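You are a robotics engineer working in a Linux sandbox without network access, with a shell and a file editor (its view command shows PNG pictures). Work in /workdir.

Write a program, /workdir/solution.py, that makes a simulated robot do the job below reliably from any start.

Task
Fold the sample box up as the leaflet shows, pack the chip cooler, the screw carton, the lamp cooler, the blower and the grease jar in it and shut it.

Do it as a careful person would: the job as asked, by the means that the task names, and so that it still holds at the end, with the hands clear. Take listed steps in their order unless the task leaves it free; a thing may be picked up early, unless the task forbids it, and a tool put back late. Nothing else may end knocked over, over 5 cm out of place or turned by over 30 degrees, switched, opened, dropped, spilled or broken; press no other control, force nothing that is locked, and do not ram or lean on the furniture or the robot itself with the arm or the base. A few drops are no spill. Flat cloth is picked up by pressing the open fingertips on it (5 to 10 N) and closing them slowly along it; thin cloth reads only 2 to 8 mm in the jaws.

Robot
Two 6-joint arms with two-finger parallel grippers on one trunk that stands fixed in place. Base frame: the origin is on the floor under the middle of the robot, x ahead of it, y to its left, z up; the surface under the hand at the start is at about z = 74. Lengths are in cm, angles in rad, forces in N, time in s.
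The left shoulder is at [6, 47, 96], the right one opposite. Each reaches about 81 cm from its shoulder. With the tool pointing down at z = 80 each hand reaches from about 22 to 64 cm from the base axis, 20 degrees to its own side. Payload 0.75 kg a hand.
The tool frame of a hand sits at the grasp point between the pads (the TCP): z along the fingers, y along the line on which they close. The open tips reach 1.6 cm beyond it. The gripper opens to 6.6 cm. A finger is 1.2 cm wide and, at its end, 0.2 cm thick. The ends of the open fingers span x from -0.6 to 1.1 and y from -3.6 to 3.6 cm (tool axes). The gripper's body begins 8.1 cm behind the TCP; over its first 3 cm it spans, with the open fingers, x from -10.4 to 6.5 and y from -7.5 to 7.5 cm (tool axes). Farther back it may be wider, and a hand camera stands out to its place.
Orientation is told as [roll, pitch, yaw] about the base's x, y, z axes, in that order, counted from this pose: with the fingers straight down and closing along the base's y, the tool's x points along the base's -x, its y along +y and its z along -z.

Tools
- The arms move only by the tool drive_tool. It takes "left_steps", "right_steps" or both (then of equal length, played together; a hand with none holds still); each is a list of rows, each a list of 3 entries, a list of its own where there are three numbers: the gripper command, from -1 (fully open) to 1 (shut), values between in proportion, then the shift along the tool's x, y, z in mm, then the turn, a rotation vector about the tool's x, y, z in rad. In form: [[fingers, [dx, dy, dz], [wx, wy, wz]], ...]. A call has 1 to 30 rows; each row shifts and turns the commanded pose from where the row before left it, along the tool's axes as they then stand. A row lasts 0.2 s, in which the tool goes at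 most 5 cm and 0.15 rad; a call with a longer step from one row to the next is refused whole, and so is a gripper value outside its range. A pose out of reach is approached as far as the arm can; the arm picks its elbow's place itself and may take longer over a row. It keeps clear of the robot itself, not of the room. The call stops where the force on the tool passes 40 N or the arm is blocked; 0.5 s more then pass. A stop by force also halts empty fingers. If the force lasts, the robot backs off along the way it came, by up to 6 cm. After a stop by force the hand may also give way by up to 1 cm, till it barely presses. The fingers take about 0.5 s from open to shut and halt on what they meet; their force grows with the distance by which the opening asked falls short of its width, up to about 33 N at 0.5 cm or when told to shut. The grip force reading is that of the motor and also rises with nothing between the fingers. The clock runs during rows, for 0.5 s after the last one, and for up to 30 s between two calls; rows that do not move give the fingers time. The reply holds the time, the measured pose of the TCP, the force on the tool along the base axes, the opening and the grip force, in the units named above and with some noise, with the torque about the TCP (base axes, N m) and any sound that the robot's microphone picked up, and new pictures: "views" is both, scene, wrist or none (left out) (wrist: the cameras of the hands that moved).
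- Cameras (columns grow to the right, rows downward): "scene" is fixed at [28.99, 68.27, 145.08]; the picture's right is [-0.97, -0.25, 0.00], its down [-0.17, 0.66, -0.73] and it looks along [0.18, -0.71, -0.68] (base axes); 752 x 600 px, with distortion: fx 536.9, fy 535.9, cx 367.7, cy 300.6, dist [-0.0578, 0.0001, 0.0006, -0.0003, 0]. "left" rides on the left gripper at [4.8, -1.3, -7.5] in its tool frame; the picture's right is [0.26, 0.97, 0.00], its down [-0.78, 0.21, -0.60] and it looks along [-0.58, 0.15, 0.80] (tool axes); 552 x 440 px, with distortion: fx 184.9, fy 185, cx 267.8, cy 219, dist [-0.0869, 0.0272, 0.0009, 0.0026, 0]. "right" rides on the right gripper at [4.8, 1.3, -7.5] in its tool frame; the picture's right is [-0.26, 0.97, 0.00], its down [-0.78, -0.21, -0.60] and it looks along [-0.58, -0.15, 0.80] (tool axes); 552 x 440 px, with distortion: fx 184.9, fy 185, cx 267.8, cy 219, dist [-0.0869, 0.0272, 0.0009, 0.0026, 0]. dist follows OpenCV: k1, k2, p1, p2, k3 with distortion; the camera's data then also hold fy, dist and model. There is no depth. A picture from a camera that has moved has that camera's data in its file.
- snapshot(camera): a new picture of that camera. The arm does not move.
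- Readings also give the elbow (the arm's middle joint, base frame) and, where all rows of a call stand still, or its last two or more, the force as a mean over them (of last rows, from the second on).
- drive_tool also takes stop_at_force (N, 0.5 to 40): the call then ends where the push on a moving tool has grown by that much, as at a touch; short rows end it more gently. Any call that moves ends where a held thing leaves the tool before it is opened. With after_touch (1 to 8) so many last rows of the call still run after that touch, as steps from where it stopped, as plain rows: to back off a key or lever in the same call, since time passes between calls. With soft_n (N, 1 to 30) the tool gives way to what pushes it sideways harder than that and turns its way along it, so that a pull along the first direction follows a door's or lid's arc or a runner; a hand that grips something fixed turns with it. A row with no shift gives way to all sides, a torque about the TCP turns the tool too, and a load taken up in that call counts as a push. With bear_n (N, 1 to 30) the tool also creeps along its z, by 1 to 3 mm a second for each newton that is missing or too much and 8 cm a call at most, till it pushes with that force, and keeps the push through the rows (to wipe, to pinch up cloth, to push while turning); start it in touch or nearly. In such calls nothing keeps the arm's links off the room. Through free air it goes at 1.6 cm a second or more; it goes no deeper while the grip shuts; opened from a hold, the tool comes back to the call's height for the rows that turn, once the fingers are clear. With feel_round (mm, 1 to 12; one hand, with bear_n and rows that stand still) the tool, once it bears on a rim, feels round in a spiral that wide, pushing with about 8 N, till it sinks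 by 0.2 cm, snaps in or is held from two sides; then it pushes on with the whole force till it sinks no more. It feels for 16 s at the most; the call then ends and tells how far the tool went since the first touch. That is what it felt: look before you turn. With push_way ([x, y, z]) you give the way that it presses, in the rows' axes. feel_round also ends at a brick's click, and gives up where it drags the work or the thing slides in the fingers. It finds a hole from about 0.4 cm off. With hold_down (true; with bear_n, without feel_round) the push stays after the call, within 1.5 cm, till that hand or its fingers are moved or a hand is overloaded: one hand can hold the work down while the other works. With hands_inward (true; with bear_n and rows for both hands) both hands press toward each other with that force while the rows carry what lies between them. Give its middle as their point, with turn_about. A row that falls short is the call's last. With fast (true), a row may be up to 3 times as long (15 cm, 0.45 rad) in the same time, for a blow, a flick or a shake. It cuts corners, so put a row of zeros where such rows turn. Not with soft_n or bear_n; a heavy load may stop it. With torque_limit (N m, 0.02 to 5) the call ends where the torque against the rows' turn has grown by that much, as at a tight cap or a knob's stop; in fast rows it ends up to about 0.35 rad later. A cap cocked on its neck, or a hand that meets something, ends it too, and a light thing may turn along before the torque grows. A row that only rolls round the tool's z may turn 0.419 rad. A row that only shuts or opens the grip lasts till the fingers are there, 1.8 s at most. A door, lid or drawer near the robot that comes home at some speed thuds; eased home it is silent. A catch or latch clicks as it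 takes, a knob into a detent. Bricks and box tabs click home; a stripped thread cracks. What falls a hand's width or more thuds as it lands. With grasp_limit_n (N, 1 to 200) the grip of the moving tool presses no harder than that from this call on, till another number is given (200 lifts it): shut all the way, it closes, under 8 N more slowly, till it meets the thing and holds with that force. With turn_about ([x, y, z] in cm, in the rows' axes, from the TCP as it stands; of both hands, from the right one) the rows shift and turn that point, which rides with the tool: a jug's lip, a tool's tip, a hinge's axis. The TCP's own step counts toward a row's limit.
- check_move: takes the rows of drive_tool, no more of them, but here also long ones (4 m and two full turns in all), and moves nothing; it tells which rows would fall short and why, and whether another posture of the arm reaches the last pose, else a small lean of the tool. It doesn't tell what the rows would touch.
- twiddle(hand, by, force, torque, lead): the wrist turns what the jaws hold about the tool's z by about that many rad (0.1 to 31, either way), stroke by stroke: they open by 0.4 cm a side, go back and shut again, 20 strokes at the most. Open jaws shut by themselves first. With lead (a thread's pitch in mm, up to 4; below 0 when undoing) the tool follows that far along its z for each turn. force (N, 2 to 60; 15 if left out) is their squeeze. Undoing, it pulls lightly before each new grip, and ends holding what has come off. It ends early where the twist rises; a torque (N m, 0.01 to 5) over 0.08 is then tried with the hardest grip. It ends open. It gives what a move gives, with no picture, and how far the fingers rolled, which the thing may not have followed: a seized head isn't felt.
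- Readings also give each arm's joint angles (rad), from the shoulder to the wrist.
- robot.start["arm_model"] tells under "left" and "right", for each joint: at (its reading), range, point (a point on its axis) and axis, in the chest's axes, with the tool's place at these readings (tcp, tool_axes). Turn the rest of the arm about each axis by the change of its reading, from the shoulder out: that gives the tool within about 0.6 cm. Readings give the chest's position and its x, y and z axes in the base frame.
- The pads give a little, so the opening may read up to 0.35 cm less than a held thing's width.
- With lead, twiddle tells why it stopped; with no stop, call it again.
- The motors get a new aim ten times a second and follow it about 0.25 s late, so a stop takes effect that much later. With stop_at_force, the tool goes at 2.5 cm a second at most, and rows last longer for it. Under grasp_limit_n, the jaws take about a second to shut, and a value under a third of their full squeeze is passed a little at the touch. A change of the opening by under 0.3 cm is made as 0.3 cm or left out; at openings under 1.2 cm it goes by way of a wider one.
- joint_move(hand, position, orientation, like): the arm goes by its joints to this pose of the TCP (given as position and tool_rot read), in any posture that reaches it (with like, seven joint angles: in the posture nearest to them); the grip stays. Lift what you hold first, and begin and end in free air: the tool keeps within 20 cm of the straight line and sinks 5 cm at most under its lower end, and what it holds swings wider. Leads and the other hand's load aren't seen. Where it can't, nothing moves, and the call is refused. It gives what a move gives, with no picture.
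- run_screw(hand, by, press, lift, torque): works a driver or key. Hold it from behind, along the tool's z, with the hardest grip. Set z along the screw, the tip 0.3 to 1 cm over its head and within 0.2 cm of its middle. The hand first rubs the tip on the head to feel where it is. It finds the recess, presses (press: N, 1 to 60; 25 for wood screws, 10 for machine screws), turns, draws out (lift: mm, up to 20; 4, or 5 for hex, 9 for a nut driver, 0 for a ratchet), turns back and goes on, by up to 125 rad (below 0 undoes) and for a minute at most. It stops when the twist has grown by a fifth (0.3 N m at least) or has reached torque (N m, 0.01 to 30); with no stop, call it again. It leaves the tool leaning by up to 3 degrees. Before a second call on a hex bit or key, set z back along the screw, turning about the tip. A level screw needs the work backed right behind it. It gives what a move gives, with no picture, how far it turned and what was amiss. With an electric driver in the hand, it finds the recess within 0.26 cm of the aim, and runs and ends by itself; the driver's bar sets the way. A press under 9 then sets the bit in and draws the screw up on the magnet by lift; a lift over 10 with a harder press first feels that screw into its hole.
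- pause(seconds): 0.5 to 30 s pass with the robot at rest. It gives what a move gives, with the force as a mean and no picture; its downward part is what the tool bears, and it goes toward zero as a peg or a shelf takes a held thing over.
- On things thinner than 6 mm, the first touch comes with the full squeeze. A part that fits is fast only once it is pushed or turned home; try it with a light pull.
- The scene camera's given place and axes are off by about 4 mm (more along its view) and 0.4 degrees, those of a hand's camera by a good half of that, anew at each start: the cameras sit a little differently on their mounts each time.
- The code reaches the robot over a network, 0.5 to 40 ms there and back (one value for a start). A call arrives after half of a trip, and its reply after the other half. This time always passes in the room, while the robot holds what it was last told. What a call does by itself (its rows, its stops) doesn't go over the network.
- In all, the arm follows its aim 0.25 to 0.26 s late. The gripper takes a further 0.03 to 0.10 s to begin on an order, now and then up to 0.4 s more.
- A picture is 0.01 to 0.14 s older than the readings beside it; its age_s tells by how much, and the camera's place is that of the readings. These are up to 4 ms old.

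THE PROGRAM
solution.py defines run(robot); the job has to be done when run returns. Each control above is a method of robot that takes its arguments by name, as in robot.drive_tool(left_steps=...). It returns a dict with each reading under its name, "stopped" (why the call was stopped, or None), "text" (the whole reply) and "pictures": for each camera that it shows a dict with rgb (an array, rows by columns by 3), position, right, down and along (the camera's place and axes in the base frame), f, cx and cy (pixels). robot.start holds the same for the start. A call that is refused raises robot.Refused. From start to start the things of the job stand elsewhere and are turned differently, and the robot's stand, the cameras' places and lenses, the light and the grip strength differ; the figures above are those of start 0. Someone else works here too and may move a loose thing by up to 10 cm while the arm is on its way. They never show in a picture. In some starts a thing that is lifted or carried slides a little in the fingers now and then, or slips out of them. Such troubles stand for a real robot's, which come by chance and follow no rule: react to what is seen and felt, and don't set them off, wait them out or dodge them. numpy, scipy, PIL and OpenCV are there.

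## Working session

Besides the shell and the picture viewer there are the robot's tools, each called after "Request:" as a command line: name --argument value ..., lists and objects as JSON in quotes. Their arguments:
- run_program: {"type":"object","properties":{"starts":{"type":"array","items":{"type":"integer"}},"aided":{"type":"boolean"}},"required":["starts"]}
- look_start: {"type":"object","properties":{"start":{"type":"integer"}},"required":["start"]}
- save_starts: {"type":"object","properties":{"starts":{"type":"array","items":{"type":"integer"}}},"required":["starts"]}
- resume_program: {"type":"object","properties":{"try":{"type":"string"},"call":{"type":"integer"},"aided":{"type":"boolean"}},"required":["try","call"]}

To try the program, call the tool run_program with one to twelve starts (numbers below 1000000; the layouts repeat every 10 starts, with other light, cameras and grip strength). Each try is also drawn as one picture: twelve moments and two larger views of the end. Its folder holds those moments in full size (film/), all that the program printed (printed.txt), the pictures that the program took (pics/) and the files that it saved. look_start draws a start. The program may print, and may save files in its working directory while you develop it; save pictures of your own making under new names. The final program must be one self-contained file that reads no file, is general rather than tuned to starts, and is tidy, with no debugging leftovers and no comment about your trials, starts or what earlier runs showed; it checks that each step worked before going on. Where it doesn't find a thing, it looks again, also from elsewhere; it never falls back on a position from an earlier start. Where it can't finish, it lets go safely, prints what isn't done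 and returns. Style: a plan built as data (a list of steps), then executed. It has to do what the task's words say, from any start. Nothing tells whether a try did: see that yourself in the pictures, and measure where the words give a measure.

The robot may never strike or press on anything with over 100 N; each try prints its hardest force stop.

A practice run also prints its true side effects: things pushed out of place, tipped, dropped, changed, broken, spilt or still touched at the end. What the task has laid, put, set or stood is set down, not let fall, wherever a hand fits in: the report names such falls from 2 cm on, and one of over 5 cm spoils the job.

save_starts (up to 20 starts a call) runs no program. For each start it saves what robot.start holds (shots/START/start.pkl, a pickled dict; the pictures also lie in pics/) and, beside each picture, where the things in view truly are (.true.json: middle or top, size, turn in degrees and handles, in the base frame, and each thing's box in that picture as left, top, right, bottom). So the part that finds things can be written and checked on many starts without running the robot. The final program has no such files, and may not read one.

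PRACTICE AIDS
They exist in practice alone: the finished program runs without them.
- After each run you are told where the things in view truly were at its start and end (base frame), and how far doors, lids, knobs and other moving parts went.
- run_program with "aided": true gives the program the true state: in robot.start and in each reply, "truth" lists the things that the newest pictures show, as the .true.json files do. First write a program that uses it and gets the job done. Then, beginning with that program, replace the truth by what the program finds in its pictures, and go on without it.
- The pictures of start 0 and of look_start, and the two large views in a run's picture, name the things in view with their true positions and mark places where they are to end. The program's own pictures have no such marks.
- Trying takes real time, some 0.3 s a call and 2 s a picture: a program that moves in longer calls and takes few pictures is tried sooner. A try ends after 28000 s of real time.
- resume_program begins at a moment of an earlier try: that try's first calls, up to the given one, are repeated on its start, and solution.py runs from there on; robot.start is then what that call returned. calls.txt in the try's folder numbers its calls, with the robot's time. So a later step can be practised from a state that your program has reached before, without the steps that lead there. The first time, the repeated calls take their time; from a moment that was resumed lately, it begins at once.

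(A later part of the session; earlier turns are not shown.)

```bash
cd /workdir/dev; cat base.py kin.py cam.py model.py arm.py
```

```text
import math
import numpy as np
import cv2
from scipy.ndimage import map_coordinates
from scipy.optimize import least_squares
from scipy.spatial.distance import cdist
from scipy.spatial.transform import Rotation as Rot

R0 = np.diag([-1.0, 1.0, -1.0])
HANDS = ('left', 'right')
rad = math.radians


def unit(v):
    v = np.asarray(v, float)
    return v / np.linalg.norm(v)


def rotv(v):
    return Rot.from_rotvec(np.asarray(v, float)).as_matrix()


def logr(R):
    return Rot.from_matrix(R).as_rotvec()


def pose(R, p):
    T = np.eye(4)
    T[:3, :3] = R
    T[:3, 3] = p
    return T


def inv(T):
    return pose(T[:3, :3].T, -T[:3, :3].T @ T[:3, 3])


def xf(T, p):
    return np.asarray(p, float) @ T[:3, :3].T + T[:3, 3]


def frame(z, y):
    z = unit(z)
    y = np.asarray(y, float)
    y = unit(y - z * (y @ z))
    return np.column_stack([np.cross(y, z), y, z])


def read_pose(r, h):
    return pose(Rot.from_euler('xyz', r[h + '_tool_rot']).as_matrix() @ R0, r[h + '_position'])


def blend(A, B, t):
    return pose(A[:3, :3] @ rotv(t * logr(A[:3, :3].T @ B[:3, :3])), A[:3, 3] * (1 - t) + B[:3, 3] * t)


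def row(g, A, B):
    D = inv(A) @ B
    return [float(g), [float(v) for v in D[:3, 3] * 10], [float(v) for v in logr(D[:3, :3])]]


def nudge(x):
    """A small pose from six numbers: rotation vector, then shift."""
    return pose(rotv(x[:3]), x[3:])


def unnudge(T):
    return np.r_[logr(T[:3, :3]), T[:3, 3]]


def raised(T, h):
    return pose(T[:3, :3], T[:3, 3] + [0, 0, h])


def backed(T, d):
    return T @ pose(np.eye(3), [0, 0, -d])
def rz(a):
    c, s = math.cos(a), math.sin(a)
    return np.array([[c, -s, 0], [s, c, 0], [0, 0, 1.0]])


def ry(a):
    c, s = math.cos(a), math.sin(a)
    return np.array([[c, 0, s], [0, 1.0, 0], [-s, 0, c]])


def wrap(a):
    return (a + math.pi) % (2 * math.pi) - math.pi


class Chain:
    """Kinematics of one arm: waist, shoulder, elbow, forearm roll, wrist pitch, wrist roll."""
    CRANK = 0.196

    def __init__(s, start, hand):
        m = start['arm_model'][hand]
        P = np.array(m['point'])
        s.S = P[1] + [0, 0, round(start['chest position'][2], 1)]
        s.L = [np.linalg.norm(P[3] - P[1]), np.linalg.norm(P[5] - P[3]), np.linalg.norm(np.array(m['tcp']) - P[5])]
        k = math.copysign(1, m['axis'][0][2])
        s.sign = np.array([k, 1, 1, k, 1, k])
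        s.range = np.sort(np.delete(np.array(m['range']), 2, 0) * s.sign[:, None], 1)

    def read(s, angles):
        return np.delete(np.array(angles), 2) * s.sign

    def links(s, q):
        Z = rz(q[0])
        E = s.S + Z @ ry(q[1] + s.CRANK)[:, 2] * s.L[0]
        F = Z @ ry(q[1] + q[2])
        W = E + F[:, 2] * s.L[1]
        G = F @ rz(q[3])
        R = G @ ry(q[4]) @ rz(q[5])
        return E, W, pose(R, W + R[:, 2] * s.L[2]), np.array([[0, 0, 1], Z[:, 1], Z[:, 1], F[:, 2], G[:, 1], R[:, 2]])

    def fk(s, q):
        return s.links(q)[2]

    def jacobian(s, q):
        E, W, T, A = s.links(q)
        return np.vstack([np.cross(A, T[:3, 3] - np.array([s.S, s.S, E, W, W, W])).T, A.T])

    def ik(s, T, near=None):
        """Joint angles for a tool pose, and by how much (cm) it lies beyond the arm's reach."""
        w = T[:3, 3] - T[:3, 2] * s.L[2] - s.S
        az, r, d = math.atan2(w[1], w[0]), math.hypot(w[0], w[1]), np.linalg.norm(w)
        over = d - (s.L[0] + s.L[1])
        d = min(d, s.L[0] + s.L[1] - 1e-3)
        a = math.atan2(r, w[2])
        a1 = a - math.acos(np.clip((s.L[0] ** 2 + d * d - s.L[1] ** 2) / (2 * s.L[0] * d), -1, 1))
        a2 = a + math.acos(np.clip((s.L[1] ** 2 + d * d - s.L[0] ** 2) / (2 * s.L[1] * d), -1, 1))
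        M = (rz(az) @ ry(a2)).T @ T[:3, :3]
        p, r1, r2 = math.acos(np.clip(M[2, 2], -1, 1)), math.atan2(M[1, 2], M[0, 2]), math.atan2(M[2, 1], -M[2, 0])
        q = np.array([az, a1 - s.CRANK, a2 - a1 + s.CRANK, r1, p, r2])
        if near is not None:
            alt = q * [1, 1, 1, 1, -1, 1] + [0, 0, 0, math.pi, 0, math.pi]
            both = [near + wrap(c - near) for c in (q, alt)]
            q = min(both, key=lambda c: np.abs(c - near).sum())
        return q, over
class Cam:
    def __init__(s, p):
        s.rgb = p.get('rgb')
        R = np.column_stack([p['right'], p['down'], p['along']])
        u, _, vt = np.linalg.svd(R)
        s.T = pose(u @ vt, p['position'])
        s.K = np.array([[p['f'], 0, p['cx']], [0, p.get('fy', p['f']), p['cy']], [0, 0, 1.0]])
        s.d = np.array(p.get('dist', np.zeros(5)), float)

    def pix(s, Pc):
        z = np.maximum(Pc[..., 2], 1e-3)
        x, y = Pc[..., 0] / z, Pc[..., 1] / z
        r2 = np.minimum(x * x + y * y, 6.0)
        k1, k2, p1, p2, k3 = s.d
        g = 1 + r2 * (k1 + r2 * (k2 + r2 * k3))
        return np.stack([s.K[0, 0] * (x * g + 2 * p1 * x * y + p2 * (r2 + 2 * x * x)) + s.K[0, 2],
                         s.K[1, 1] * (y * g + p1 * (r2 + 2 * y * y) + 2 * p2 * x * y) + s.K[1, 2]], -1)

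    def proj(s, P):
        return s.pix(xf(inv(s.T), P))

    def rays(s, uv):
        uv = np.asarray(uv, float).reshape(-1, 1, 2)
        n = cv2.undistortPointsIter(uv, s.K, s.d, None, None, (3, 30, 1e-7)).reshape(-1, 2)
        return np.c_[n, np.ones(len(n))] @ s.T[:3, :3].T

    def on_plane(s, uv, z):
        d = s.rays(uv)
        return s.T[:3, 3] + d * ((z - s.T[2, 3]) / d[:, 2])[:, None]
TABLE = 74.0
CARD = 0.28
HX, HY, WALL = 10.15, 8.65, 5.12


def mirrored(pts):
    return [(-x, y) for x, y in pts]


def whole(pts):
    return pts + mirrored(pts)[::-1]


SIDE = [(HX, -8.33), (15.27, -8.33), (15.27, 8.33), (HX, 8.33)]
EAR = [(10.45, 8.33), (15.08, 8.33), (15.08, 12.4), (14.2, 14.2), (10.45, 14.2)]
FRONT_EAR = [(10.45, -8.33), (15.08, -8.33), (15.08, -12.5), (14.2, -14.35), (10.45, -14.35)]
WING = [(9.65, 14.35), (10.9, 14.7), (12.2, 15.8), (13.97, 19.0), (13.97, 27.7), (9.65, 29.48)]
# name: (parent, a point on the crease, the way the panel runs from it, outline on the flat blank)
PANELS = {
    'base': (None, None, None, whole([(HX, -HY), (HX, HY)])),
    'near': ('base', (-HX, 0), (-1, 0), mirrored(SIDE)),
    'far': ('base', (HX, 0), (1, 0), SIDE),
    'near_front': ('near', (0, -8.33), (0, -1), mirrored(FRONT_EAR)),
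    'far_front': ('far', (0, -8.33), (0, -1), FRONT_EAR),
    'near_back': ('near', (0, 8.33), (0, 1), mirrored(EAR)),
    'far_back': ('far', (0, 8.33), (0, 1), EAR),
    'front': ('base', (0, -HY), (0, -1), whole([(10.22, -13.77), (10.22, -HY)])),
    'rim': ('front', (0, -13.77), (0, -1), whole([(9.9, -14.44), (9.9, -13.77)])),
    'inner': ('rim', (0, -14.44), (0, -1), whole([(9.75, -19.42), (9.75, -14.44)])),
    'back': ('base', (0, HY), (0, 1), whole([(HX, HY), (HX, 13.77)])),
    'lid': ('back', (0, 13.77), (0, 1), whole([(9.65, 13.77), (9.65, 30.05)])),
    'near_wing': ('lid', (-9.65, 0), (-1, 0), mirrored(WING)),
    'far_wing': ('lid', (9.65, 0), (1, 0), WING),
    'tuck': ('lid', (0, 30.05), (0, 1), whole([(9.15, 30.05), (8.0, 34.35)])),
}
NAMES = list(PANELS)
IX = {n: i for i, n in enumerate(NAMES)}
SLOT = [(3.8, -8.2), (7.4, -8.2), (7.4, -7.78), (3.8, -7.78)]


def outline(name):
    P = np.array(PANELS[name][3], float)
    Q = np.roll(P, -1, 0)
    return P if np.sum(P[:, 0] * Q[:, 1] - P[:, 1] * Q[:, 0]) > 0 else P[::-1]


OUTLINES = [outline(n) for n in NAMES]


def panel_frames(B, q):
    """Where each panel's flat coordinates lie, for base pose B and crease angles q (degrees)."""
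    F = [B]
    for i, n in enumerate(NAMES[1:], 1):
        parent, p, d, _ = PANELS[n]
        a = rad(q[i])
        c, s = math.cos(a), math.sin(a)
        u, w = np.array([d[0], d[1], 0.0]), np.array([0, 0, 1.0])
        R = np.eye(3) + (c - 1) * (np.outer(u, u) + np.outer(w, w)) + s * (np.outer(w, u) - np.outer(u, w))
        p = np.array([p[0], p[1], 0.0])
        F.append(F[IX[parent]] @ pose(R, p - R @ p))
    return np.array(F)


def edge_samples(gap=0.6):
    """Points on the cut edges (kind 0) and creases (kind 1): panel, x, y, outward x, y, kind."""
    out = []
    for i, P in enumerate(OUTLINES):
        for a, b in zip(P, np.roll(P, -1, 0)):
            L = np.linalg.norm(b - a)
            t = (b - a) / L
            n = np.array([t[1], -t[0]])
            k = max(1, int(L / gap))
            for f in (np.arange(k) + 0.5) / k:
                p = a + f * (b - a)
                other = [j for j, Q in enumerate(OUTLINES) if j != i and within(Q, (p + 0.03 * n)[None])[0]]
                if NAMES[i] == 'inner' and n[1] < -0.9 and 3.95 < abs(p[0]) < 7.3:
                    p = p + 0.3 * n
                out.append([i, *p, *n, other[0] if other else -1])
    for sx in (1, -1):
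        for x in np.arange(4.05, 7.2, 0.5):
            out += [[0, sx * x, SLOT[0][1], 0, 1, -1], [0, sx * x, SLOT[2][1], 0, -1, -1]]
        out += [[0, sx * SLOT[0][0], -7.97, sx, 0, -1], [0, sx * SLOT[1][0], -7.97, -sx, 0, -1]]
    return np.array(out)


def within(P, pts, margin=0.0):
    E = np.roll(P, -1, 0) - P
    N = np.c_[E[:, 1], -E[:, 0]] / np.linalg.norm(E, axis=1)[:, None]
    return np.all(pts @ N.T - np.sum(N * P, 1) < margin, axis=1)


EDGES = edge_samples()


def box_pose(x, y, yaw):
    return pose(rotv([0, 0, rad(yaw)]), [x, y, TABLE + CARD / 2])
TIP = np.array([0.38, 0.0, 1.6])
OPEN = 6.6


class Arm:
    """One arm: follows paths given for its true pose, allowing for sag, friction and calibration."""
    SAG = np.array([0, 5.1, 2.4, 2.4, 2.8, 0]) * 1e-3
    DRAG = np.array([2.7, 6.8, 2.5, 4.0, 3.5, 3.0]) * 1e-3
    STIFF = np.array([45.0, 250, 220, 10, 37, 10])
    LOAD_DRAG = np.array([0, 2.7, 2.8, 0, 2.0, 0]) * 1e-3

    def __init__(s, start, hand):
        s.hand, s.chain = hand, Chain(start, hand)
        s.side = 1 if s.chain.S[1] > 0 else -1
        s.offsets, s.shift, s.mount = np.zeros(6), np.zeros(3), np.eye(4)
        s.width, s.push = OPEN, np.zeros(3)
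        s.bias = np.zeros((2, 6))
        s.update(start)
        s.cmd, s.q_aim, s.way = s.read.copy(), s.q.copy(), np.zeros(6)

    def update(s, r):
        s.read = read_pose(r, s.hand)
        s.q = s.chain.ik(s.read, s.chain.read(r[s.hand + '_joint angles']))[0]
        s.gap, s.force = r[s.hand + '_grip_width'], np.array(r[s.hand + '_force'])

    def true(s, q):
        T = s.chain.fk(q + s.offsets)
        T[:3, 3] += s.shift
        return T

    def joints(s, T, near):
        q, over = s.chain.ik(pose(T[:3, :3], T[:3, 3] - s.shift), near)
        return q - s.offsets, over

    @property
    def now(s):
        return s.true(s.q)

    @property
    def aim(s):
        return s.true(s.q_aim)

    def weight(s, q):
        E, W, T, A = s.chain.links(q)
        u, f, z = (E - s.chain.S) / s.chain.L[0], (W - E) / s.chain.L[1], T[:3, 2] - 0.4 * T[:3, 0]
        arms = np.array([z, 3.7 * u + 2.1 * f + z, 2.1 * f + z, z, z, z])
        return np.sum(A * np.cross(arms, [0, 0, -1.0]), 1)

    def lag(s, q, way):
        g = s.weight(q)
        learnt = s.bias[0] * (1 + way) / 2 + s.bias[1] * (1 - way) / 2
        return s.SAG * g - way * (s.DRAG + s.LOAD_DRAG * np.abs(g)) + learnt

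    def give(s, q, F):
        """How far the joints give under a force at the fingertips."""
        J = s.chain.jacobian(q)
        return (J[:3].T @ F + J[3:].T @ np.cross(s.chain.fk(q)[:3, :3] @ TIP, F)) / 100 / s.STIFF

    def rows(s, poses, widths, pushes):
        out, at = [], s.q_aim
        for T, w, F in zip(poses, widths, pushes):
            q, _ = s.joints(T, s.q_aim)
            moved = np.abs(q - at) > 0.0015
            s.way = np.where(moved, np.sign(q - at), s.way)
            at = np.where(moved, q, at)
            C = s.chain.fk(q - s.lag(q, s.way) + s.give(q, F))
            out.append((float(np.clip(1 - 2 * w / OPEN, -1, 1)), C))
            s.q_aim, s.width, s.push = q, w, F
        return out

    def learn(s):
        miss = np.clip(s.q - s.q_aim, -0.012, 0.012)
        s.bias[0] += 0.15 * miss * (s.way > 0) * [1, 1, 1, 0, 1, 0]
        s.bias[1] += 0.15 * miss * (s.way < 0) * [1, 1, 1, 0, 1, 0]


def span(A, B, speed):
    """Rows needed from A to B at this speed (cm a row)."""
    D = inv(A) @ B
    return max(np.linalg.norm(D[:3, 3]) / speed, np.linalg.norm(logr(D[:3, :3])) / min(0.11, 0.08 * speed))


class Rig:
    def __init__(s, robot):
        s.robot, s.last = robot, robot.start
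        s.arms = {h: Arm(robot.start, h) for h in HANDS}
        s.left, s.right = s.arms['left'], s.arms['right']
        s.sounds = []

    def move(s, paths, speed=2.0, width=None, push=None, free=False, views=None, rest=0, **options):
        """Takes one or both hands through their lists of poses (of equal length) together."""
        paths = {a: [a.aim] + list(p if isinstance(p, list) else [p]) for a, p in paths.items()}
        count, times = len(next(iter(paths.values()))), []
        for k in range(count - 1):
            n = max(1, math.ceil(max(span(p[k], p[k + 1], speed) for p in paths.values()) - 1e-6))
            times += [(k, (i + 1) / n) for i in range(n)]
        goals, shares = {}, np.minimum(1, np.arange(1, len(times) + rest + 1) / len(times))
        times += times[-1:] * rest
        for a, p in paths.items():
            w = [a.width] + list(width) if np.ndim(width) else [a.width if width is None else width] * count
            F = np.asarray((push or {}).get(a, a.push), float)
            goals[a] = a.rows([blend(p[k], p[k + 1], t) for k, t in times], [w[k] + t * (w[k + 1] - w[k]) for k, t in times],
                              [a.push + t * (F - a.push) for t in shares])
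        steps, ends = {a: [] for a in goals}, {a: [a.cmd] for a in goals}
        for k in range(len(next(iter(goals.values())))):
            D = [inv(ends[a][-1]) @ g[k][1] for a, g in goals.items()]
            n = max(1, math.ceil(max(max(np.linalg.norm(d[:3, 3]) / 4.9, np.linalg.norm(logr(d[:3, :3])) / 0.147) for d in D)))
            for a, g in goals.items():
                A = ends[a][-1]
                for i in range(n):
                    B = blend(A, g[k][1], (i + 1) / n)
                    steps[a].append(row(g[k][0], ends[a][-1], B))
                    ends[a].append(B)
        total = len(next(iter(steps.values())))
        for i in range(0, total, 30):
            call = {a.hand + '_steps': rows[i:i + 30] for a, rows in steps.items()}
            if views and i + 30 >= total:
                call['views'] = views
            r = s.take(s.robot.drive_tool(**call, **options))
            if r['stopped']:
                for a in paths:
                    a.cmd, a.q_aim, a.way, a.push, a.width = a.read.copy(), a.q.copy(), np.zeros(6), np.zeros(3), a.gap
                return r
            for a in paths:
                a.cmd = ends[a][min(i + 30, total)]
                short = [v for k, v in r.items() if k.startswith(a.hand + ' hand out of reach')]
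                if short:
                    print('SHORT', short)
                    s.settle(a)
                    return r
        if free:
            for a in paths:
                a.learn()
        return r

    def settle(s, a):
        """Pins down the commanded pose, which the readings only trail."""
        e = Rot.from_matrix(a.read[:3, :3] @ R0).as_euler('xyz')
        a.cmd = a.read.copy()
        s.take(s.robot.joint_move(hand=a.hand, position=[float(v) for v in a.cmd[:3, 3]], orientation=[float(v) for v in e]))
        a.q_aim, a.way, a.push = a.q.copy(), np.zeros(6), np.zeros(3)

    def take(s, r):
        s.last = r
        for a in s.arms.values():
            a.update(r)
        s.sounds += [line for line in r['text'].split('\n') if 'sound' in line]
        return r


def tip_pose(R, p, tip=TIP):
    return pose(R, np.asarray(p, float) - R @ tip)


def lean(az, tilt):
    az, tilt = rad(az), rad(tilt)
    return np.array([math.sin(tilt) * math.cos(az), math.sin(tilt) * math.sin(az), -math.cos(tilt)])
```

```bash
cd /workdir/dev; cat see.py track.py room.py job.py
```

```text
class View(Cam):
    """A picture with the maps that tell card from table, and the arm's joints when it was taken."""

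    def __init__(s, p, arm=None):
        super().__init__(p)
        f = cv2.GaussianBlur(s.rgb.astype(np.float32), (0, 0), 0.7)
        s.white, s.light = f.min(2), f.max(2)
        s.green = np.clip(((f[..., 1] - f[..., 0]) / (f[..., 1] + 10) - 0.12) / 0.12, 0, 1) * np.clip((f[..., 1] - 25) / 15, 0, 1)
        s.card = np.clip((s.white - 70) / 50, 0, 1) * (1 - s.green) - s.green
        s.arm, s.given = arm, s.T.copy()
        if arm:
            s.q, s.gap, s.seat = arm.q.copy(), arm.gap, inv(arm.read) @ s.given

    def sees(s, P):
        Pc = xf(inv(s.T), P)
        uv = s.pix(Pc)
        inside = np.all((uv > 4) & (uv < np.array(s.white.shape[::-1]) - 5), -1)
        return uv, inside & (Pc[..., 2] > 1.5) & (np.hypot(Pc[..., 0], Pc[..., 1]) < 2.2 * Pc[..., 2])

    def normals(s, P, along, out):
        """Pixels of edge points, and the edge's outward normal in the picture."""
        uv = s.proj(P)
        t = s.proj(P + 0.02 * along) - uv
        n = np.c_[t[:, 1], -t[:, 0]] / (np.linalg.norm(t, axis=1)[:, None] + 1e-9)
        return uv, n * np.sign(np.sum(n * (s.proj(P + 0.02 * out) - uv), 1))[:, None]


def sample(img, uv):
    return map_coordinates(img, [uv[..., 1], uv[..., 0]], order=1, mode='nearest')


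def find_steps(img, uv, n, reach, gate=None):
    """Strongest fall of brightness along each normal: its pixel and its height."""
    t = np.arange(-reach - 1, reach + 1.1, 0.5)
    S = uv[:, None] + t[None, :, None] * n[:, None]
    v = sample(img, S)
    fall = v[:, :-4] - v[:, 4:]
    worth = fall if gate is None else fall * sample(gate, S[:, 2:-2] + 2.5 * n[:, None])
    k, i = np.clip(worth.argmax(1), 1, fall.shape[1] - 2), np.arange(len(uv))
    a, b, c = fall[i, k - 1], fall[i, k], fall[i, k + 1]
    off = t[2:-2][k] + 0.5 * np.clip((c - a) / (2 * (2 * b - a - c) + 1e-6), -1, 1)
    return uv + off[:, None] * n, worth[i, k]


CUT = EDGES[EDGES[:, 5] < 0]
FLAT = np.c_[CUT[:, 1:3], np.full(len(CUT), CARD / 2)]
FLAT_OUT = np.c_[CUT[:, 3:5], np.zeros(len(CUT))]
FLAT_ALONG = np.cross([0, 0, 1.0], FLAT_OUT)


def blank_score(view, B, band):
    """How well a flat blank at B has card inside its outline and table outside."""
    total = 0
    for sign in (1, -1):
        uv, ok = view.sees(xf(B, FLAT - sign * band * FLAT_OUT))
        uv = np.rint(uv[ok]).astype(int)
        total += sign * view.card[uv[:, 1], uv[:, 0]].sum()
    return total


def find_blank(view):
    """The flat blank's place, searched for over the whole table."""
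    best = []
    for yaw in range(-60, 61, 5):
        best += [(blank_score(view, box_pose(x, y, yaw), 1.5), x, y, yaw) for x in range(30, 62, 2) for y in range(-20, 26, 2)]
    p = np.array(max(best)[1:], float)
    steps = np.array(list(np.ndindex(5, 5, 5))) - 2.0
    for size in (0.6, 0.25):
        p = max(p + steps * size * [1, 1, 2.5], key=lambda c: blank_score(view, box_pose(*c), 1.5 * size))
    return p


def sight_blank(view, B, turn):
    """The camera's pose against the flat blank and the weight of that measurement, or None."""
    start, pivot = view.T.copy(), pose(np.eye(3), -view.seat[:3, :3].T @ view.seat[:3, 3] if view.arm else [0, 0, 0])
    steps = np.array(list(np.ndindex(7, 7, 7))) / 3 - 1
    for size in (turn, turn / 3):
        T = view.T
        trials = [T @ pivot @ pose(rotv(w * size), [0, 0, 0]) @ inv(pivot) for w in steps]
        view.T = max(trials, key=lambda C: blank_score(view, T @ inv(C) @ B, 0.3 + 8 * size))
    P, along, out = xf(B, FLAT), FLAT_ALONG @ B[:3, :3].T, FLAT_OUT @ B[:3, :3].T
    for reach in (12, 8, 5, 3, 2):
        uv, n = view.normals(P, along, out)
        hit, height = find_steps(view.white, uv, n, reach, view.green)
        ok, T = (height > 30) & view.sees(P)[1], view.T
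        if ok.sum() < 45:
            return None

        def residuals(x):
            miss = np.sum((view.pix(xf(inv(T @ nudge(x)), P[ok])) - hit[ok]) * n[ok], 1)
            return np.r_[miss, unnudge(inv(start) @ T @ nudge(x)) * [10, 10, 10, 0.5, 0.5, 0.5]]
        fit = least_squares(residuals, np.zeros(6), loss='cauchy', f_scale=max(0.5, reach / 5))
        view.T = T @ nudge(fit.x)
    if np.median(np.abs(fit.fun)) > 0.4:
        return None
    spread = np.linalg.inv(fit.jac.T @ fit.jac) + np.diag([0.001] * 3 + [0.03] * 3) ** 2
    return inv(B) @ view.T, np.linalg.cholesky(np.linalg.inv(spread)).T


def finger_outline(gap):
    """Points on the fingertips' outline as a hand's camera sees it, and the way it runs (tool frame)."""
    P, along = [], []
    for side in (1, -1):
        a, b = np.array([-0.154, side * gap / 2, 1.6]), np.array([0.906, side * gap / 2, 1.6])
        for p, q in [(a + [-0.3, 0, -1.6], a), (a, b), (b, b + [0.2, side * 1.1, -1.6])]:
            P += [p + (q - p) * t for t in np.linspace(0.2, 0.8, 5)]
            along += [side * (q - p)] * 5
    return np.array(P), np.array(along)


def sight_fingers(views):
    """Where the open fingertips' outline lies in a hand's pictures: points, pixels and normals."""
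    view, P, along = views[0], *finger_outline(OPEN)
    light = np.percentile([v.light for v in views], 75, axis=0)
    shift = np.zeros(3)
    for reach in (8, 5, 3, 2):
        def pixels(x, Q=P):
            return view.pix(xf(inv(view.seat), Q) - x)
        uv = pixels(shift)
        t = pixels(shift, P + 0.01 * along) - uv
        n = np.c_[-t[:, 1], t[:, 0]] / np.linalg.norm(t, axis=1)[:, None]
        hit, height = find_steps(light, uv, n, reach)
        ok = height > 20
        shift = least_squares(lambda x: np.r_[np.sum((pixels(x) - hit) * n, 1)[ok], x], shift, loss='soft_l1', f_scale=0.5).x
    return P[ok], hit[ok], n[ok]


def calibrate(arms, sights, fingers, place):
    """Fits the blank's place and each arm's joint offsets, shift and camera mount to all sightings."""
    prior = np.array([0.015, 0.015, 0.015, 0.05, 0.05, 0.08, 0.4, 0.4, 0.15, 0.005, 0.005, 0.005, 0.25, 0.25, 0.35])

    def apply(x):
        for a, p in zip(arms, x[3:].reshape(-1, 15) * prior):
            a.offsets, a.shift, a.mount = p[:6], p[6:9], nudge(p[9:])
        return box_pose(*(place + x[:3]))

    def residuals(x):
        B, out = apply(x), [x[3:]]
        for view, C, weight in sights:
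            if view.arm:
                out.append(weight @ unnudge(inv(B @ C) @ view.arm.true(view.q) @ view.seat @ view.arm.mount))
            else:
                out.append(unnudge(inv(view.given) @ B @ C) / [0.007, 0.007, 0.007, 0.4, 0.4, 0.7])
        for view, (P, hit, n) in fingers:
            out.append(np.sum((view.pix(xf(inv(view.seat @ view.arm.mount), P)) - hit) * n, 1) / 0.8)
        return np.concatenate(out)
    x = least_squares(residuals, np.zeros(3 + 15 * len(arms)), diff_step=None, x_scale=1.0).x
    x = least_squares(residuals, x, loss='soft_l1', f_scale=2.0).x
    apply(x)
    return place + x[:3]
def sides_of(P):
    return [(P[k % len(P)], P[(k + 1) % len(P)]) for k in range(6)]


FACES = np.array([[[[*a, z], [*b, z]] for a, b in sides_of(P)] for P in OUTLINES for z in (-CARD / 2, CARD / 2)])
OWNER = np.repeat(np.arange(len(NAMES)), 2)


def cut_edges():
    """The blank's cut edges, which are brown: panel, both ends and the outward normal."""
    out = []
    for i, P in enumerate(OUTLINES):
        for a, b in sides_of(P)[:len(P)]:
            n = unit([b[1] - a[1], a[0] - b[0]])
            if not any(within(Q, ((a + b) / 2 + 0.03 * n)[None])[0] for Q in OUTLINES):
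                out.append([i, *a, 0, *b, 0, *n, 0])
    out = np.array(out)
    return out[:, 0].astype(int), out[:, 1:].reshape(-1, 3, 3)


CUT_OWNER, CUT_LINES = cut_edges()


def units(V):
    return V / (np.linalg.norm(V, axis=-1, keepdims=True) + 1e-12)


def cover(F, eye, rays):
    """How deep (rad) each ray lies within the box's silhouette; below zero it misses the box."""
    M = F[OWNER]
    V = np.einsum('fij,fekj->kefi', M[:, :3, :3], FACES) + M[:, :3, 3] - eye
    N = units(np.cross(V[0], V[1])) * np.sign(np.sum(M[:, :3, 2] * V[0, 0], 1))[:, None]
    return (N.astype(np.float32).reshape(-1, 3) @ rays.T).reshape(6, len(M), -1).min(0).max(0)


def off_cut(F, eye, rays):
    """How far (rad) each ray passes from the nearest cut edge that faces the camera."""
    M = F[CUT_OWNER]
    A, B, out = np.einsum('fij,fkj->kfi', M[:, :3, :3], CUT_LINES)
    A, B = A + M[:, :3, 3] - eye, B + M[:, :3, 3] - eye
    facing = np.sum(out * units(A + B), 1) < 0.1
    A, B = units(A[facing]), units(B[facing])
    N = units(np.cross(A, B))
    beyond = np.minimum(0, np.minimum(np.cross(N, A) @ rays.T, np.cross(B, N) @ rays.T))
    return np.hypot(N @ rays.T, beyond).min(0, initial=1.0)


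class Sight:
    """What a picture tells of the box: rays to card and table, to their boundary and to brown edges."""

    def __init__(s, view):
        s.view, s.eye, s.pixel = view, view.T[:3, 3], 1 / view.K[0, 0]
        f = cv2.GaussianBlur(view.rgb.astype(np.float32), (0, 0), 1.0)
        rows, cols = np.mgrid[4:f.shape[0] - 4:7, 4:f.shape[1] - 4:7].reshape(2, -1)
        label, (rays, near) = view.card[rows, cols], s.cast(np.c_[cols, rows])
        keep = near & (np.abs(label) > 0.5)
        s.grid, s.label = rays[keep], label[keep]
        tint = f[..., 1] - f[..., 0]
        uv, n = s.ridges(np.hypot(*np.gradient(tint)), tint, 4.0)
        inside = uv - 4 * n
        good = (sample(view.green, uv + 3 * n) > 0.8) & (sample(view.card, inside) > 0.3) & (sample(view.light, uv - 2 * n) > 70)
        uv, n = [v[good][::1 + good.sum() // 600] for v in (uv, n)]
        (s.edge, near), beyond = s.cast(uv), s.cast(uv + 2 * n)[0]
        s.edge, s.beyond = s.edge[near], beyond[near]
        s.band = np.linalg.norm(s.edge - s.beyond, axis=1)
        warm = (f[..., 0] - f[..., 2]) / (f[..., 0] + 20)
        thin = cv2.morphologyEx(np.maximum(warm, -0.03), cv2.MORPH_TOPHAT, np.ones((13, 13), np.uint8))
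        crest = (thin > 0.08) & (view.light > 50) & (view.white < 220) & (thin >= 0.9 * cv2.dilate(thin, np.ones((3, 3), np.uint8)))
        uv = np.argwhere(crest)[:, ::-1]
        s.brown = s.cast(uv[::1 + len(uv) // 400])[0]

    def cast(s, uv):
        """Unit rays through pixels, and whether they meet the table where the work goes on."""
        d = units(s.view.rays(uv)) if len(uv) else np.zeros((0, 3))
        P = s.eye + d * ((TABLE - s.eye[2]) / np.minimum(d[:, 2], -1e-3))[:, None]
        return d.astype(np.float32), (P[:, 0] > 15) & (P[:, 0] < np.where(np.abs(P[:, 1]) < 24, 65, 72)) & (np.abs(P[:, 1]) < 61)

    @staticmethod
    def ridges(slope, tint, least):
        """Pixels where the tint changes fastest, and the way in which it grows."""
        at = np.argwhere(slope > least)
        uv = at[:, ::-1].astype(float)
        n = units(np.stack(np.gradient(tint)[::-1], -1)[at[:, 0], at[:, 1]])
        a, b, c = [sample(slope, uv + k * n) for k in (-1, 0, 1)]
        top = (b >= a) & (b > c)
        return (uv + n * ((c - a) / (2 * (2 * b - a - c) + 1e-6))[:, None])[top], n[top]

    def score(s, F, blur):
        near = np.exp(-(off_cut(F, s.eye, s.brown) / blur) ** 2).sum()
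        return s.label[cover(F, s.eye, s.grid) > 0].sum() + 0.15 * near

    def misses(s, F):
        return np.r_[cover(F, s.eye, s.beyond) + s.band, off_cut(F, s.eye, s.brown)] / s.pixel


class Box:
    """The box's place (x, y, yaw) and its crease angles, as last seen or expected."""

    def __init__(s, place):
        s.state = np.r_[place, np.zeros(len(NAMES))]
        s.doubt = np.zeros(len(s.state))

    def __getitem__(s, name):
        return s.state[3 + IX[name]]

    def expect(s, name, angle, doubt):
        s.state[3 + IX[name]], s.doubt[3 + IX[name]] = angle, doubt

    @property
    def pose(s):
        return box_pose(*s.state[:3])

    def frames(s, state=None, **angles):
        state = (s.state if state is None else state).copy()
        for name, angle in angles.items():
            state[3 + IX[name]] = angle
        return panel_frames(box_pose(*state[:3]), state[3:])

    def fit(s, sights, slid=1.5):
        """Fits the state to the sights; returns how many boundary points agree with it, and their share."""
        s.doubt[:3] = slid, slid, 3 * slid
        free, start = np.flatnonzero(s.doubt > 0), s.state.copy()
        doubt = s.doubt[free]

        def state(x):
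            full = start.copy()
            full[free] += x * doubt
            return full

        def worth(x, blur):
            F = s.frames(state(x))
            return sum(v.score(F, blur) for v in sights) - 1.5 * x @ x
        x = np.zeros(len(free))
        for size, blur in ((0.7, 0.06), (0.5, 0.05), (0.25, 0.03), (0.1, 0.02)):
            for k in np.flatnonzero(np.r_[[True] * 3, doubt[3:] > 4]):
                x = max((x + size * j * np.eye(len(x))[k] for j in range(-3, 4)), key=lambda c: worth(c, blur))
        for scale in (4.0, 1.5, 0.8):
            def residuals(c):
                F = s.frames(state(c))
                m = np.concatenate([v.misses(F) for v in sights]) / scale
                return np.r_[0.5 * m / np.sqrt(1 + m * m / 4), c]
            x = least_squares(residuals, x, jac=lambda c: slopes(residuals, c, 0.004), max_nfev=8).x
        J = slopes(residuals, x, 0.02)
        s.state, s.spread = state(x), np.zeros(len(start))
        s.spread[free] = np.sqrt(np.diag(np.linalg.inv(J.T @ J))) * doubt
        s.doubt[free] = np.clip(3 * s.spread[free], 2, doubt)
        F = s.frames()
        m = np.abs(np.concatenate([v.misses(F)[:len(v.edge)] for v in sights]))
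        return np.sum(m < 2), np.sum(m < 2) / max(1, np.sum(m < 20))


def slopes(f, x, step):
    y = f(x)
    return np.array([(f(x + step * e) - y) / step for e in np.eye(len(x))]).T
STAND_X, STAND_Z, LEAFLET_X = 18.3, 83.3, 66.0


def hand_boxes(side):
    """The hand behind its fingers as boxes in the tool frame: rail, camera, drive housing, wrist."""
    return np.array([[[-2.5, -7.5, -9.5], [2.0, 7.5, -7.0]],
                     [[2.0, -1.4 * side - 1, -9.0], [6.4, -1.4 * side + 1, -6.8]],
                     [[-11.5, -2.3, -12.5], [-2.0, 2.3, -8.5]],
                     [[-3.0, -3.2, -22.0], [3.0, 3.2, -9.5]]])


def hand_points(side):
    return np.array([lo + (hi - lo) * np.array(k) / 2 for lo, hi in hand_boxes(side) for k in np.ndindex(3, 3, 3)])


def body_gap(T, side, P):
    """How far points stay from the hand's body."""
    Q = xf(inv(T), P)[:, None]
    lo, hi = hand_boxes(side).transpose(1, 0, 2)
    return np.linalg.norm(np.maximum(np.maximum(lo - Q, Q - hi), 0), axis=2).min()


def finger_gap(T, gap, P):
    """About how far points stay from the fingers; below zero they are inside one."""
    x, y, z = xf(inv(T), P).T
    back = 1.6 - z
    return np.max([-back, back - 9, gap / 2 - np.abs(y), 0.94 * (np.abs(y) - gap / 2 - np.minimum(0.2 + 0.36 * back, 2.4)),
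                   0.96 * (np.abs(x - 0.38) - np.minimum(0.53 + 0.3 * back, 2.5))], 0).min()


def panel_points(pitch=1.0):
    out = [np.c_[EDGES[:, :3]]]
    for i, P in enumerate(OUTLINES):
        G = np.stack(np.meshgrid(*[np.arange(a + pitch / 2, b, pitch) for a, b in zip(P.min(0), P.max(0))]), -1).reshape(-1, 2)
        G = G[within(P, G)]
        out.append(np.c_[np.full(len(G), i), G])
    return np.vstack(out)


SKIN = panel_points()


def skin(F, without=()):
    """Points all over the box for panel frames F, leaving out the named panels."""
    S = SKIN[~np.isin(SKIN[:, 0], [IX[n] for n in without])]
    M = F[S[:, 0].astype(int)]
    return M[:, :3, 0] * S[:, 1:2] + M[:, :3, 1] * S[:, 2:3] + M[:, :3, 3]


def short_of(value, wanted, unit=1.0):
    return max(0.0, (wanted - value) / unit) ** 2


def strain(arm, T, things=None):
    """How awkward a pose is for an arm: about 1 for each limit that it comes near."""
    q, over = arm.joints(T, None)
    P = xf(T, hand_points(arm.side))
    cost = short_of(-over, 9, 3) + short_of(q[4], 0.4, 0.15) + short_of(1.9, q[4], 0.15) + short_of(1.1, q[1], 0.07)
    cost += short_of(2.7, abs(q[5]), 0.2) + short_of(1.6, abs(q[3]), 0.6) + short_of(room_gap(P), 2.5, 1)
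    if things is not None:
        cost += short_of(body_gap(T, arm.side, things), 2, 1)
    return cost


def room_gap(P):
    """How far points stay from the table, the robot's stand and the leaflet."""
    x, y, z = P.T
    leaflet = np.maximum(np.abs(y) - 23, 0.9 * (LEAFLET_X + 0.4 * (z - TABLE) - x))
    return np.min([z - TABLE, np.maximum(x - STAND_X, z - STAND_Z), leaflet])


def arm_line(arm, q):
    """Points along the forearm and the hand."""
    E, W, T, _ = arm.chain.links(q + arm.offsets)
    return np.vstack([np.linspace(E, W, 8), np.linspace(W, xf(T, [0, 0, -9]), 4)[1:]])


def clearance(arm, q, gap, things, other):
    """The least distance of an arm from the room, the given points and the other arm."""
    T, line = arm.true(q), arm_line(arm, q)
    P = xf(T, np.vstack([hand_points(arm.side), [[0.38, y * gap / 2, 1.6] for y in (-1, 1)]]))
    Q = np.vstack([xf(other.aim, hand_points(other.side)), other.aim[:3, 3]])
    far = arm_line(other, other.q_aim)
    return min(room_gap(P), body_gap(T, arm.side, things), finger_gap(T, gap, things), cdist(line[:8], things).min() - 4,
               body_gap(T, arm.side, Q) - 2, body_gap(T, arm.side, far) - 5, cdist(line, far).min() - 10)


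def crease(F, name, at):
    """Frame on a crease: x runs out along the flat flap, z is the normal of the panel it hangs on."""
    parent, p, d, _ = PANELS[name]
    return F[IX[parent]] @ pose(rz(math.atan2(d[1], d[0])), (p[0], at, 0) if d[0] else (at, p[1], 0))


def astride(H, u, w, lean, gap, flip, finger=-1):
    """Tool pose with the jaws across a crease, leaning inward, the inner (-1) or outer (1) fingertip at (u, w)."""
    R = ry(-rad(lean)) @ frame([0, 0, -1], [flip, 0, 0])
    w += 0.2 * max(0.0, -finger * math.sin(rad(lean)))
    return H @ tip_pose(R, [u, 0, w], TIP + [0, finger * flip * gap / 2, 0])
class Failed(Exception):
    pass


class Bench:
    """The robot at its table: getting about, calibrating and keeping track of the box."""

    def __init__(s, robot):
        s.rig = Rig(robot)
        s.left, s.right = s.rig.left, s.rig.right
        s.box, s.scene, s.loose = None, None, np.array([[0, 0, 0.0]])

    def other(s, arm):
        return s.right if arm is s.left else s.left

    def things(s, without=()):
        return np.vstack([skin(s.box.frames(), without), s.loose]) if s.box else s.loose

    def go(s, arm, goal, width=None, margin=1.5, **options):
        """Takes a hand to a pose through free air, by way of higher poses where the direct way isn't clear."""
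        things, start, best = s.things(), arm.aim, (-np.inf, None)
        gaps = {arm.width, arm.width if width is None else width}
        inward = unit(arm.chain.S - start[:3, 3]) * [1, 1, 0]
        for h, back in ((0, 0), (5, 0), (10, 0), (16, 0), (10, 10), (20, 12)):
            via = [pose(T[:3, :3], raised(T, h)[:3, 3] + back * inward) for T in (start, goal)] if h else []
            q = [arm.q_aim] + [arm.joints(T, None)[0] for T in via + [goal]]
            path = []
            for a, b in zip(q, q[1:]):
                n = 1 + int(span(arm.true(a), arm.true(b), 4.0) + 2 * np.abs(b - a).max())
                path += list(np.linspace(a, b, n + 1)[1:])
            room = [min(clearance(arm, c, g, things, s.other(arm)) for g in gaps) for c in path]
            worth = min(room) - min(margin, room[-1] - 0.1, clearance(arm, q[0], arm.width, things, s.other(arm)) - 0.1)
            if worth > best[0]:
                best = worth, path
            if worth >= 0:
                break
        if best[0] < -0.5:
            note('tight way', round(best[0], 1))
        return s.rig.move({arm: [arm.true(c) for c in best[1]]}, **{'speed': 4.0, 'free': True, 'width': width, **options})

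    def park(s, arm, **options):
        return s.go(arm, tip_pose(frame(lean(0, 0), [0, 1, 0]), [33, 44 * arm.side, 96]), **options)

    def view(s, camera):
        """A picture from a hand's camera or the scene's, placed as calibrated."""
        arm = s.rig.arms.get(camera)
        view = View(s.rig.robot.snapshot(camera=camera)['pictures'][camera], arm)
        if arm:
            view.T = arm.now @ view.seat @ arm.mount
        elif s.scene is not None:
            view.T = s.scene
        return view

    def survey_poses(s, arm, count):
        """Easy poses over the blank that differ as much as may be in their joint angles."""
        rng, options = np.random.default_rng(1), []
        for p in rng.uniform([-12, 5 * arm.side - 13, 6, -180, 0, -180], [12, 5 * arm.side + 13 + 8 * (arm.side > 0), 12, 180, 40, 180], (700, 6)):
            T = tip_pose(frame(lean(p[3], p[4]), lean(p[5], 90)), xf(s.box.pose, p[:3]))
            ahead = units(xf(inv(T), xf(s.box.pose, FLAT)) - [4.8, 0, -7.5])
            if strain(arm, T) < 0.4 and np.sum((ahead[:, 2] > 0.6) & (ahead[:, 0] > -0.55)) > 80:
                options.append((T, arm.joints(T, None)[0] * [3, 3, 3, 1.5, 2, 1]))
        chosen = [options[0]]
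        while len(chosen) < count:
            chosen.append(max(options, key=lambda o: min(np.linalg.norm(o[1] - c[1]) for c in chosen)))
        return [T for T, q in sorted(chosen, key=lambda o: o[1][5])]

    def survey(s):
        """Finds the flat blank and, by looking at it from many poses, how the arms differ from their readings."""
        for arm in (s.left, s.right):
            s.rig.settle(arm)
            s.park(arm, width=OPEN)
        for attempt in range(4):
            s.scene, s.box = None, None
            scene = s.view('scene')
            s.box = Box(find_blank(scene))
            first = sight_blank(scene, s.box.pose, 0.005)
            if not first:
                continue
            sights, fingers = [(scene, *first)], []
            for arm in (s.right, s.left):
                views = []
                for T in s.survey_poses(arm, 8):
                    s.go(arm, T, margin=3, rest=1)
                    views.append(s.view(arm.hand))
                    seen = sight_blank(views[-1], s.box.pose, 0.1)
                    sights += [(views[-1], *seen)] if seen else []
                fingers.append((views[0], sight_fingers(views)))
                s.park(arm)
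            last = sight_blank(s.view('scene'), s.box.pose, 0.005)
            still = last and np.abs(xf(last[0] @ inv(first[0]), FLAT) - FLAT)[:, :2].max() < 0.4
            note('survey', [sum(v.arm is a for v, *_ in sights) for a in (s.left, s.right)], still)
            if still and all(sum(v.arm is a for v, *_ in sights) >= 5 for a in (s.left, s.right)):
                s.box = Box(calibrate([s.left, s.right], sights, fingers, s.box.state[:3]))
                s.scene = s.box.pose @ first[0]
                return
        raise Failed('the flat box was not found')

    def look(s, *arms, slid=1.0):
        """Updates the box's place and angles from the scene's camera and those of the given hands."""
        sights = [Sight(s.view(c)) for c in ['scene'] + [a.hand for a in arms]]
        before, tries = (s.box.state.copy(), s.box.doubt.copy()), []
        for doubt, shift in [(slid, (0, 0))] + [(3.0, (x, y)) for x in (0, -6, 6) for y in (0, -6, 6)]:
            s.box.state, s.box.doubt = before[0].copy(), before[1].copy()
            s.box.state[:2] += shift
            count, share = s.box.fit(sights, doubt)
            tries.append((count, share, s.box.state, s.box.doubt))
            if share > 0.75 and count > 120:
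                break
        count, share, s.box.state, s.box.doubt = max(tries, key=lambda t: t[0])
        seen(s, sights, count, share, len(tries))
        return share
```

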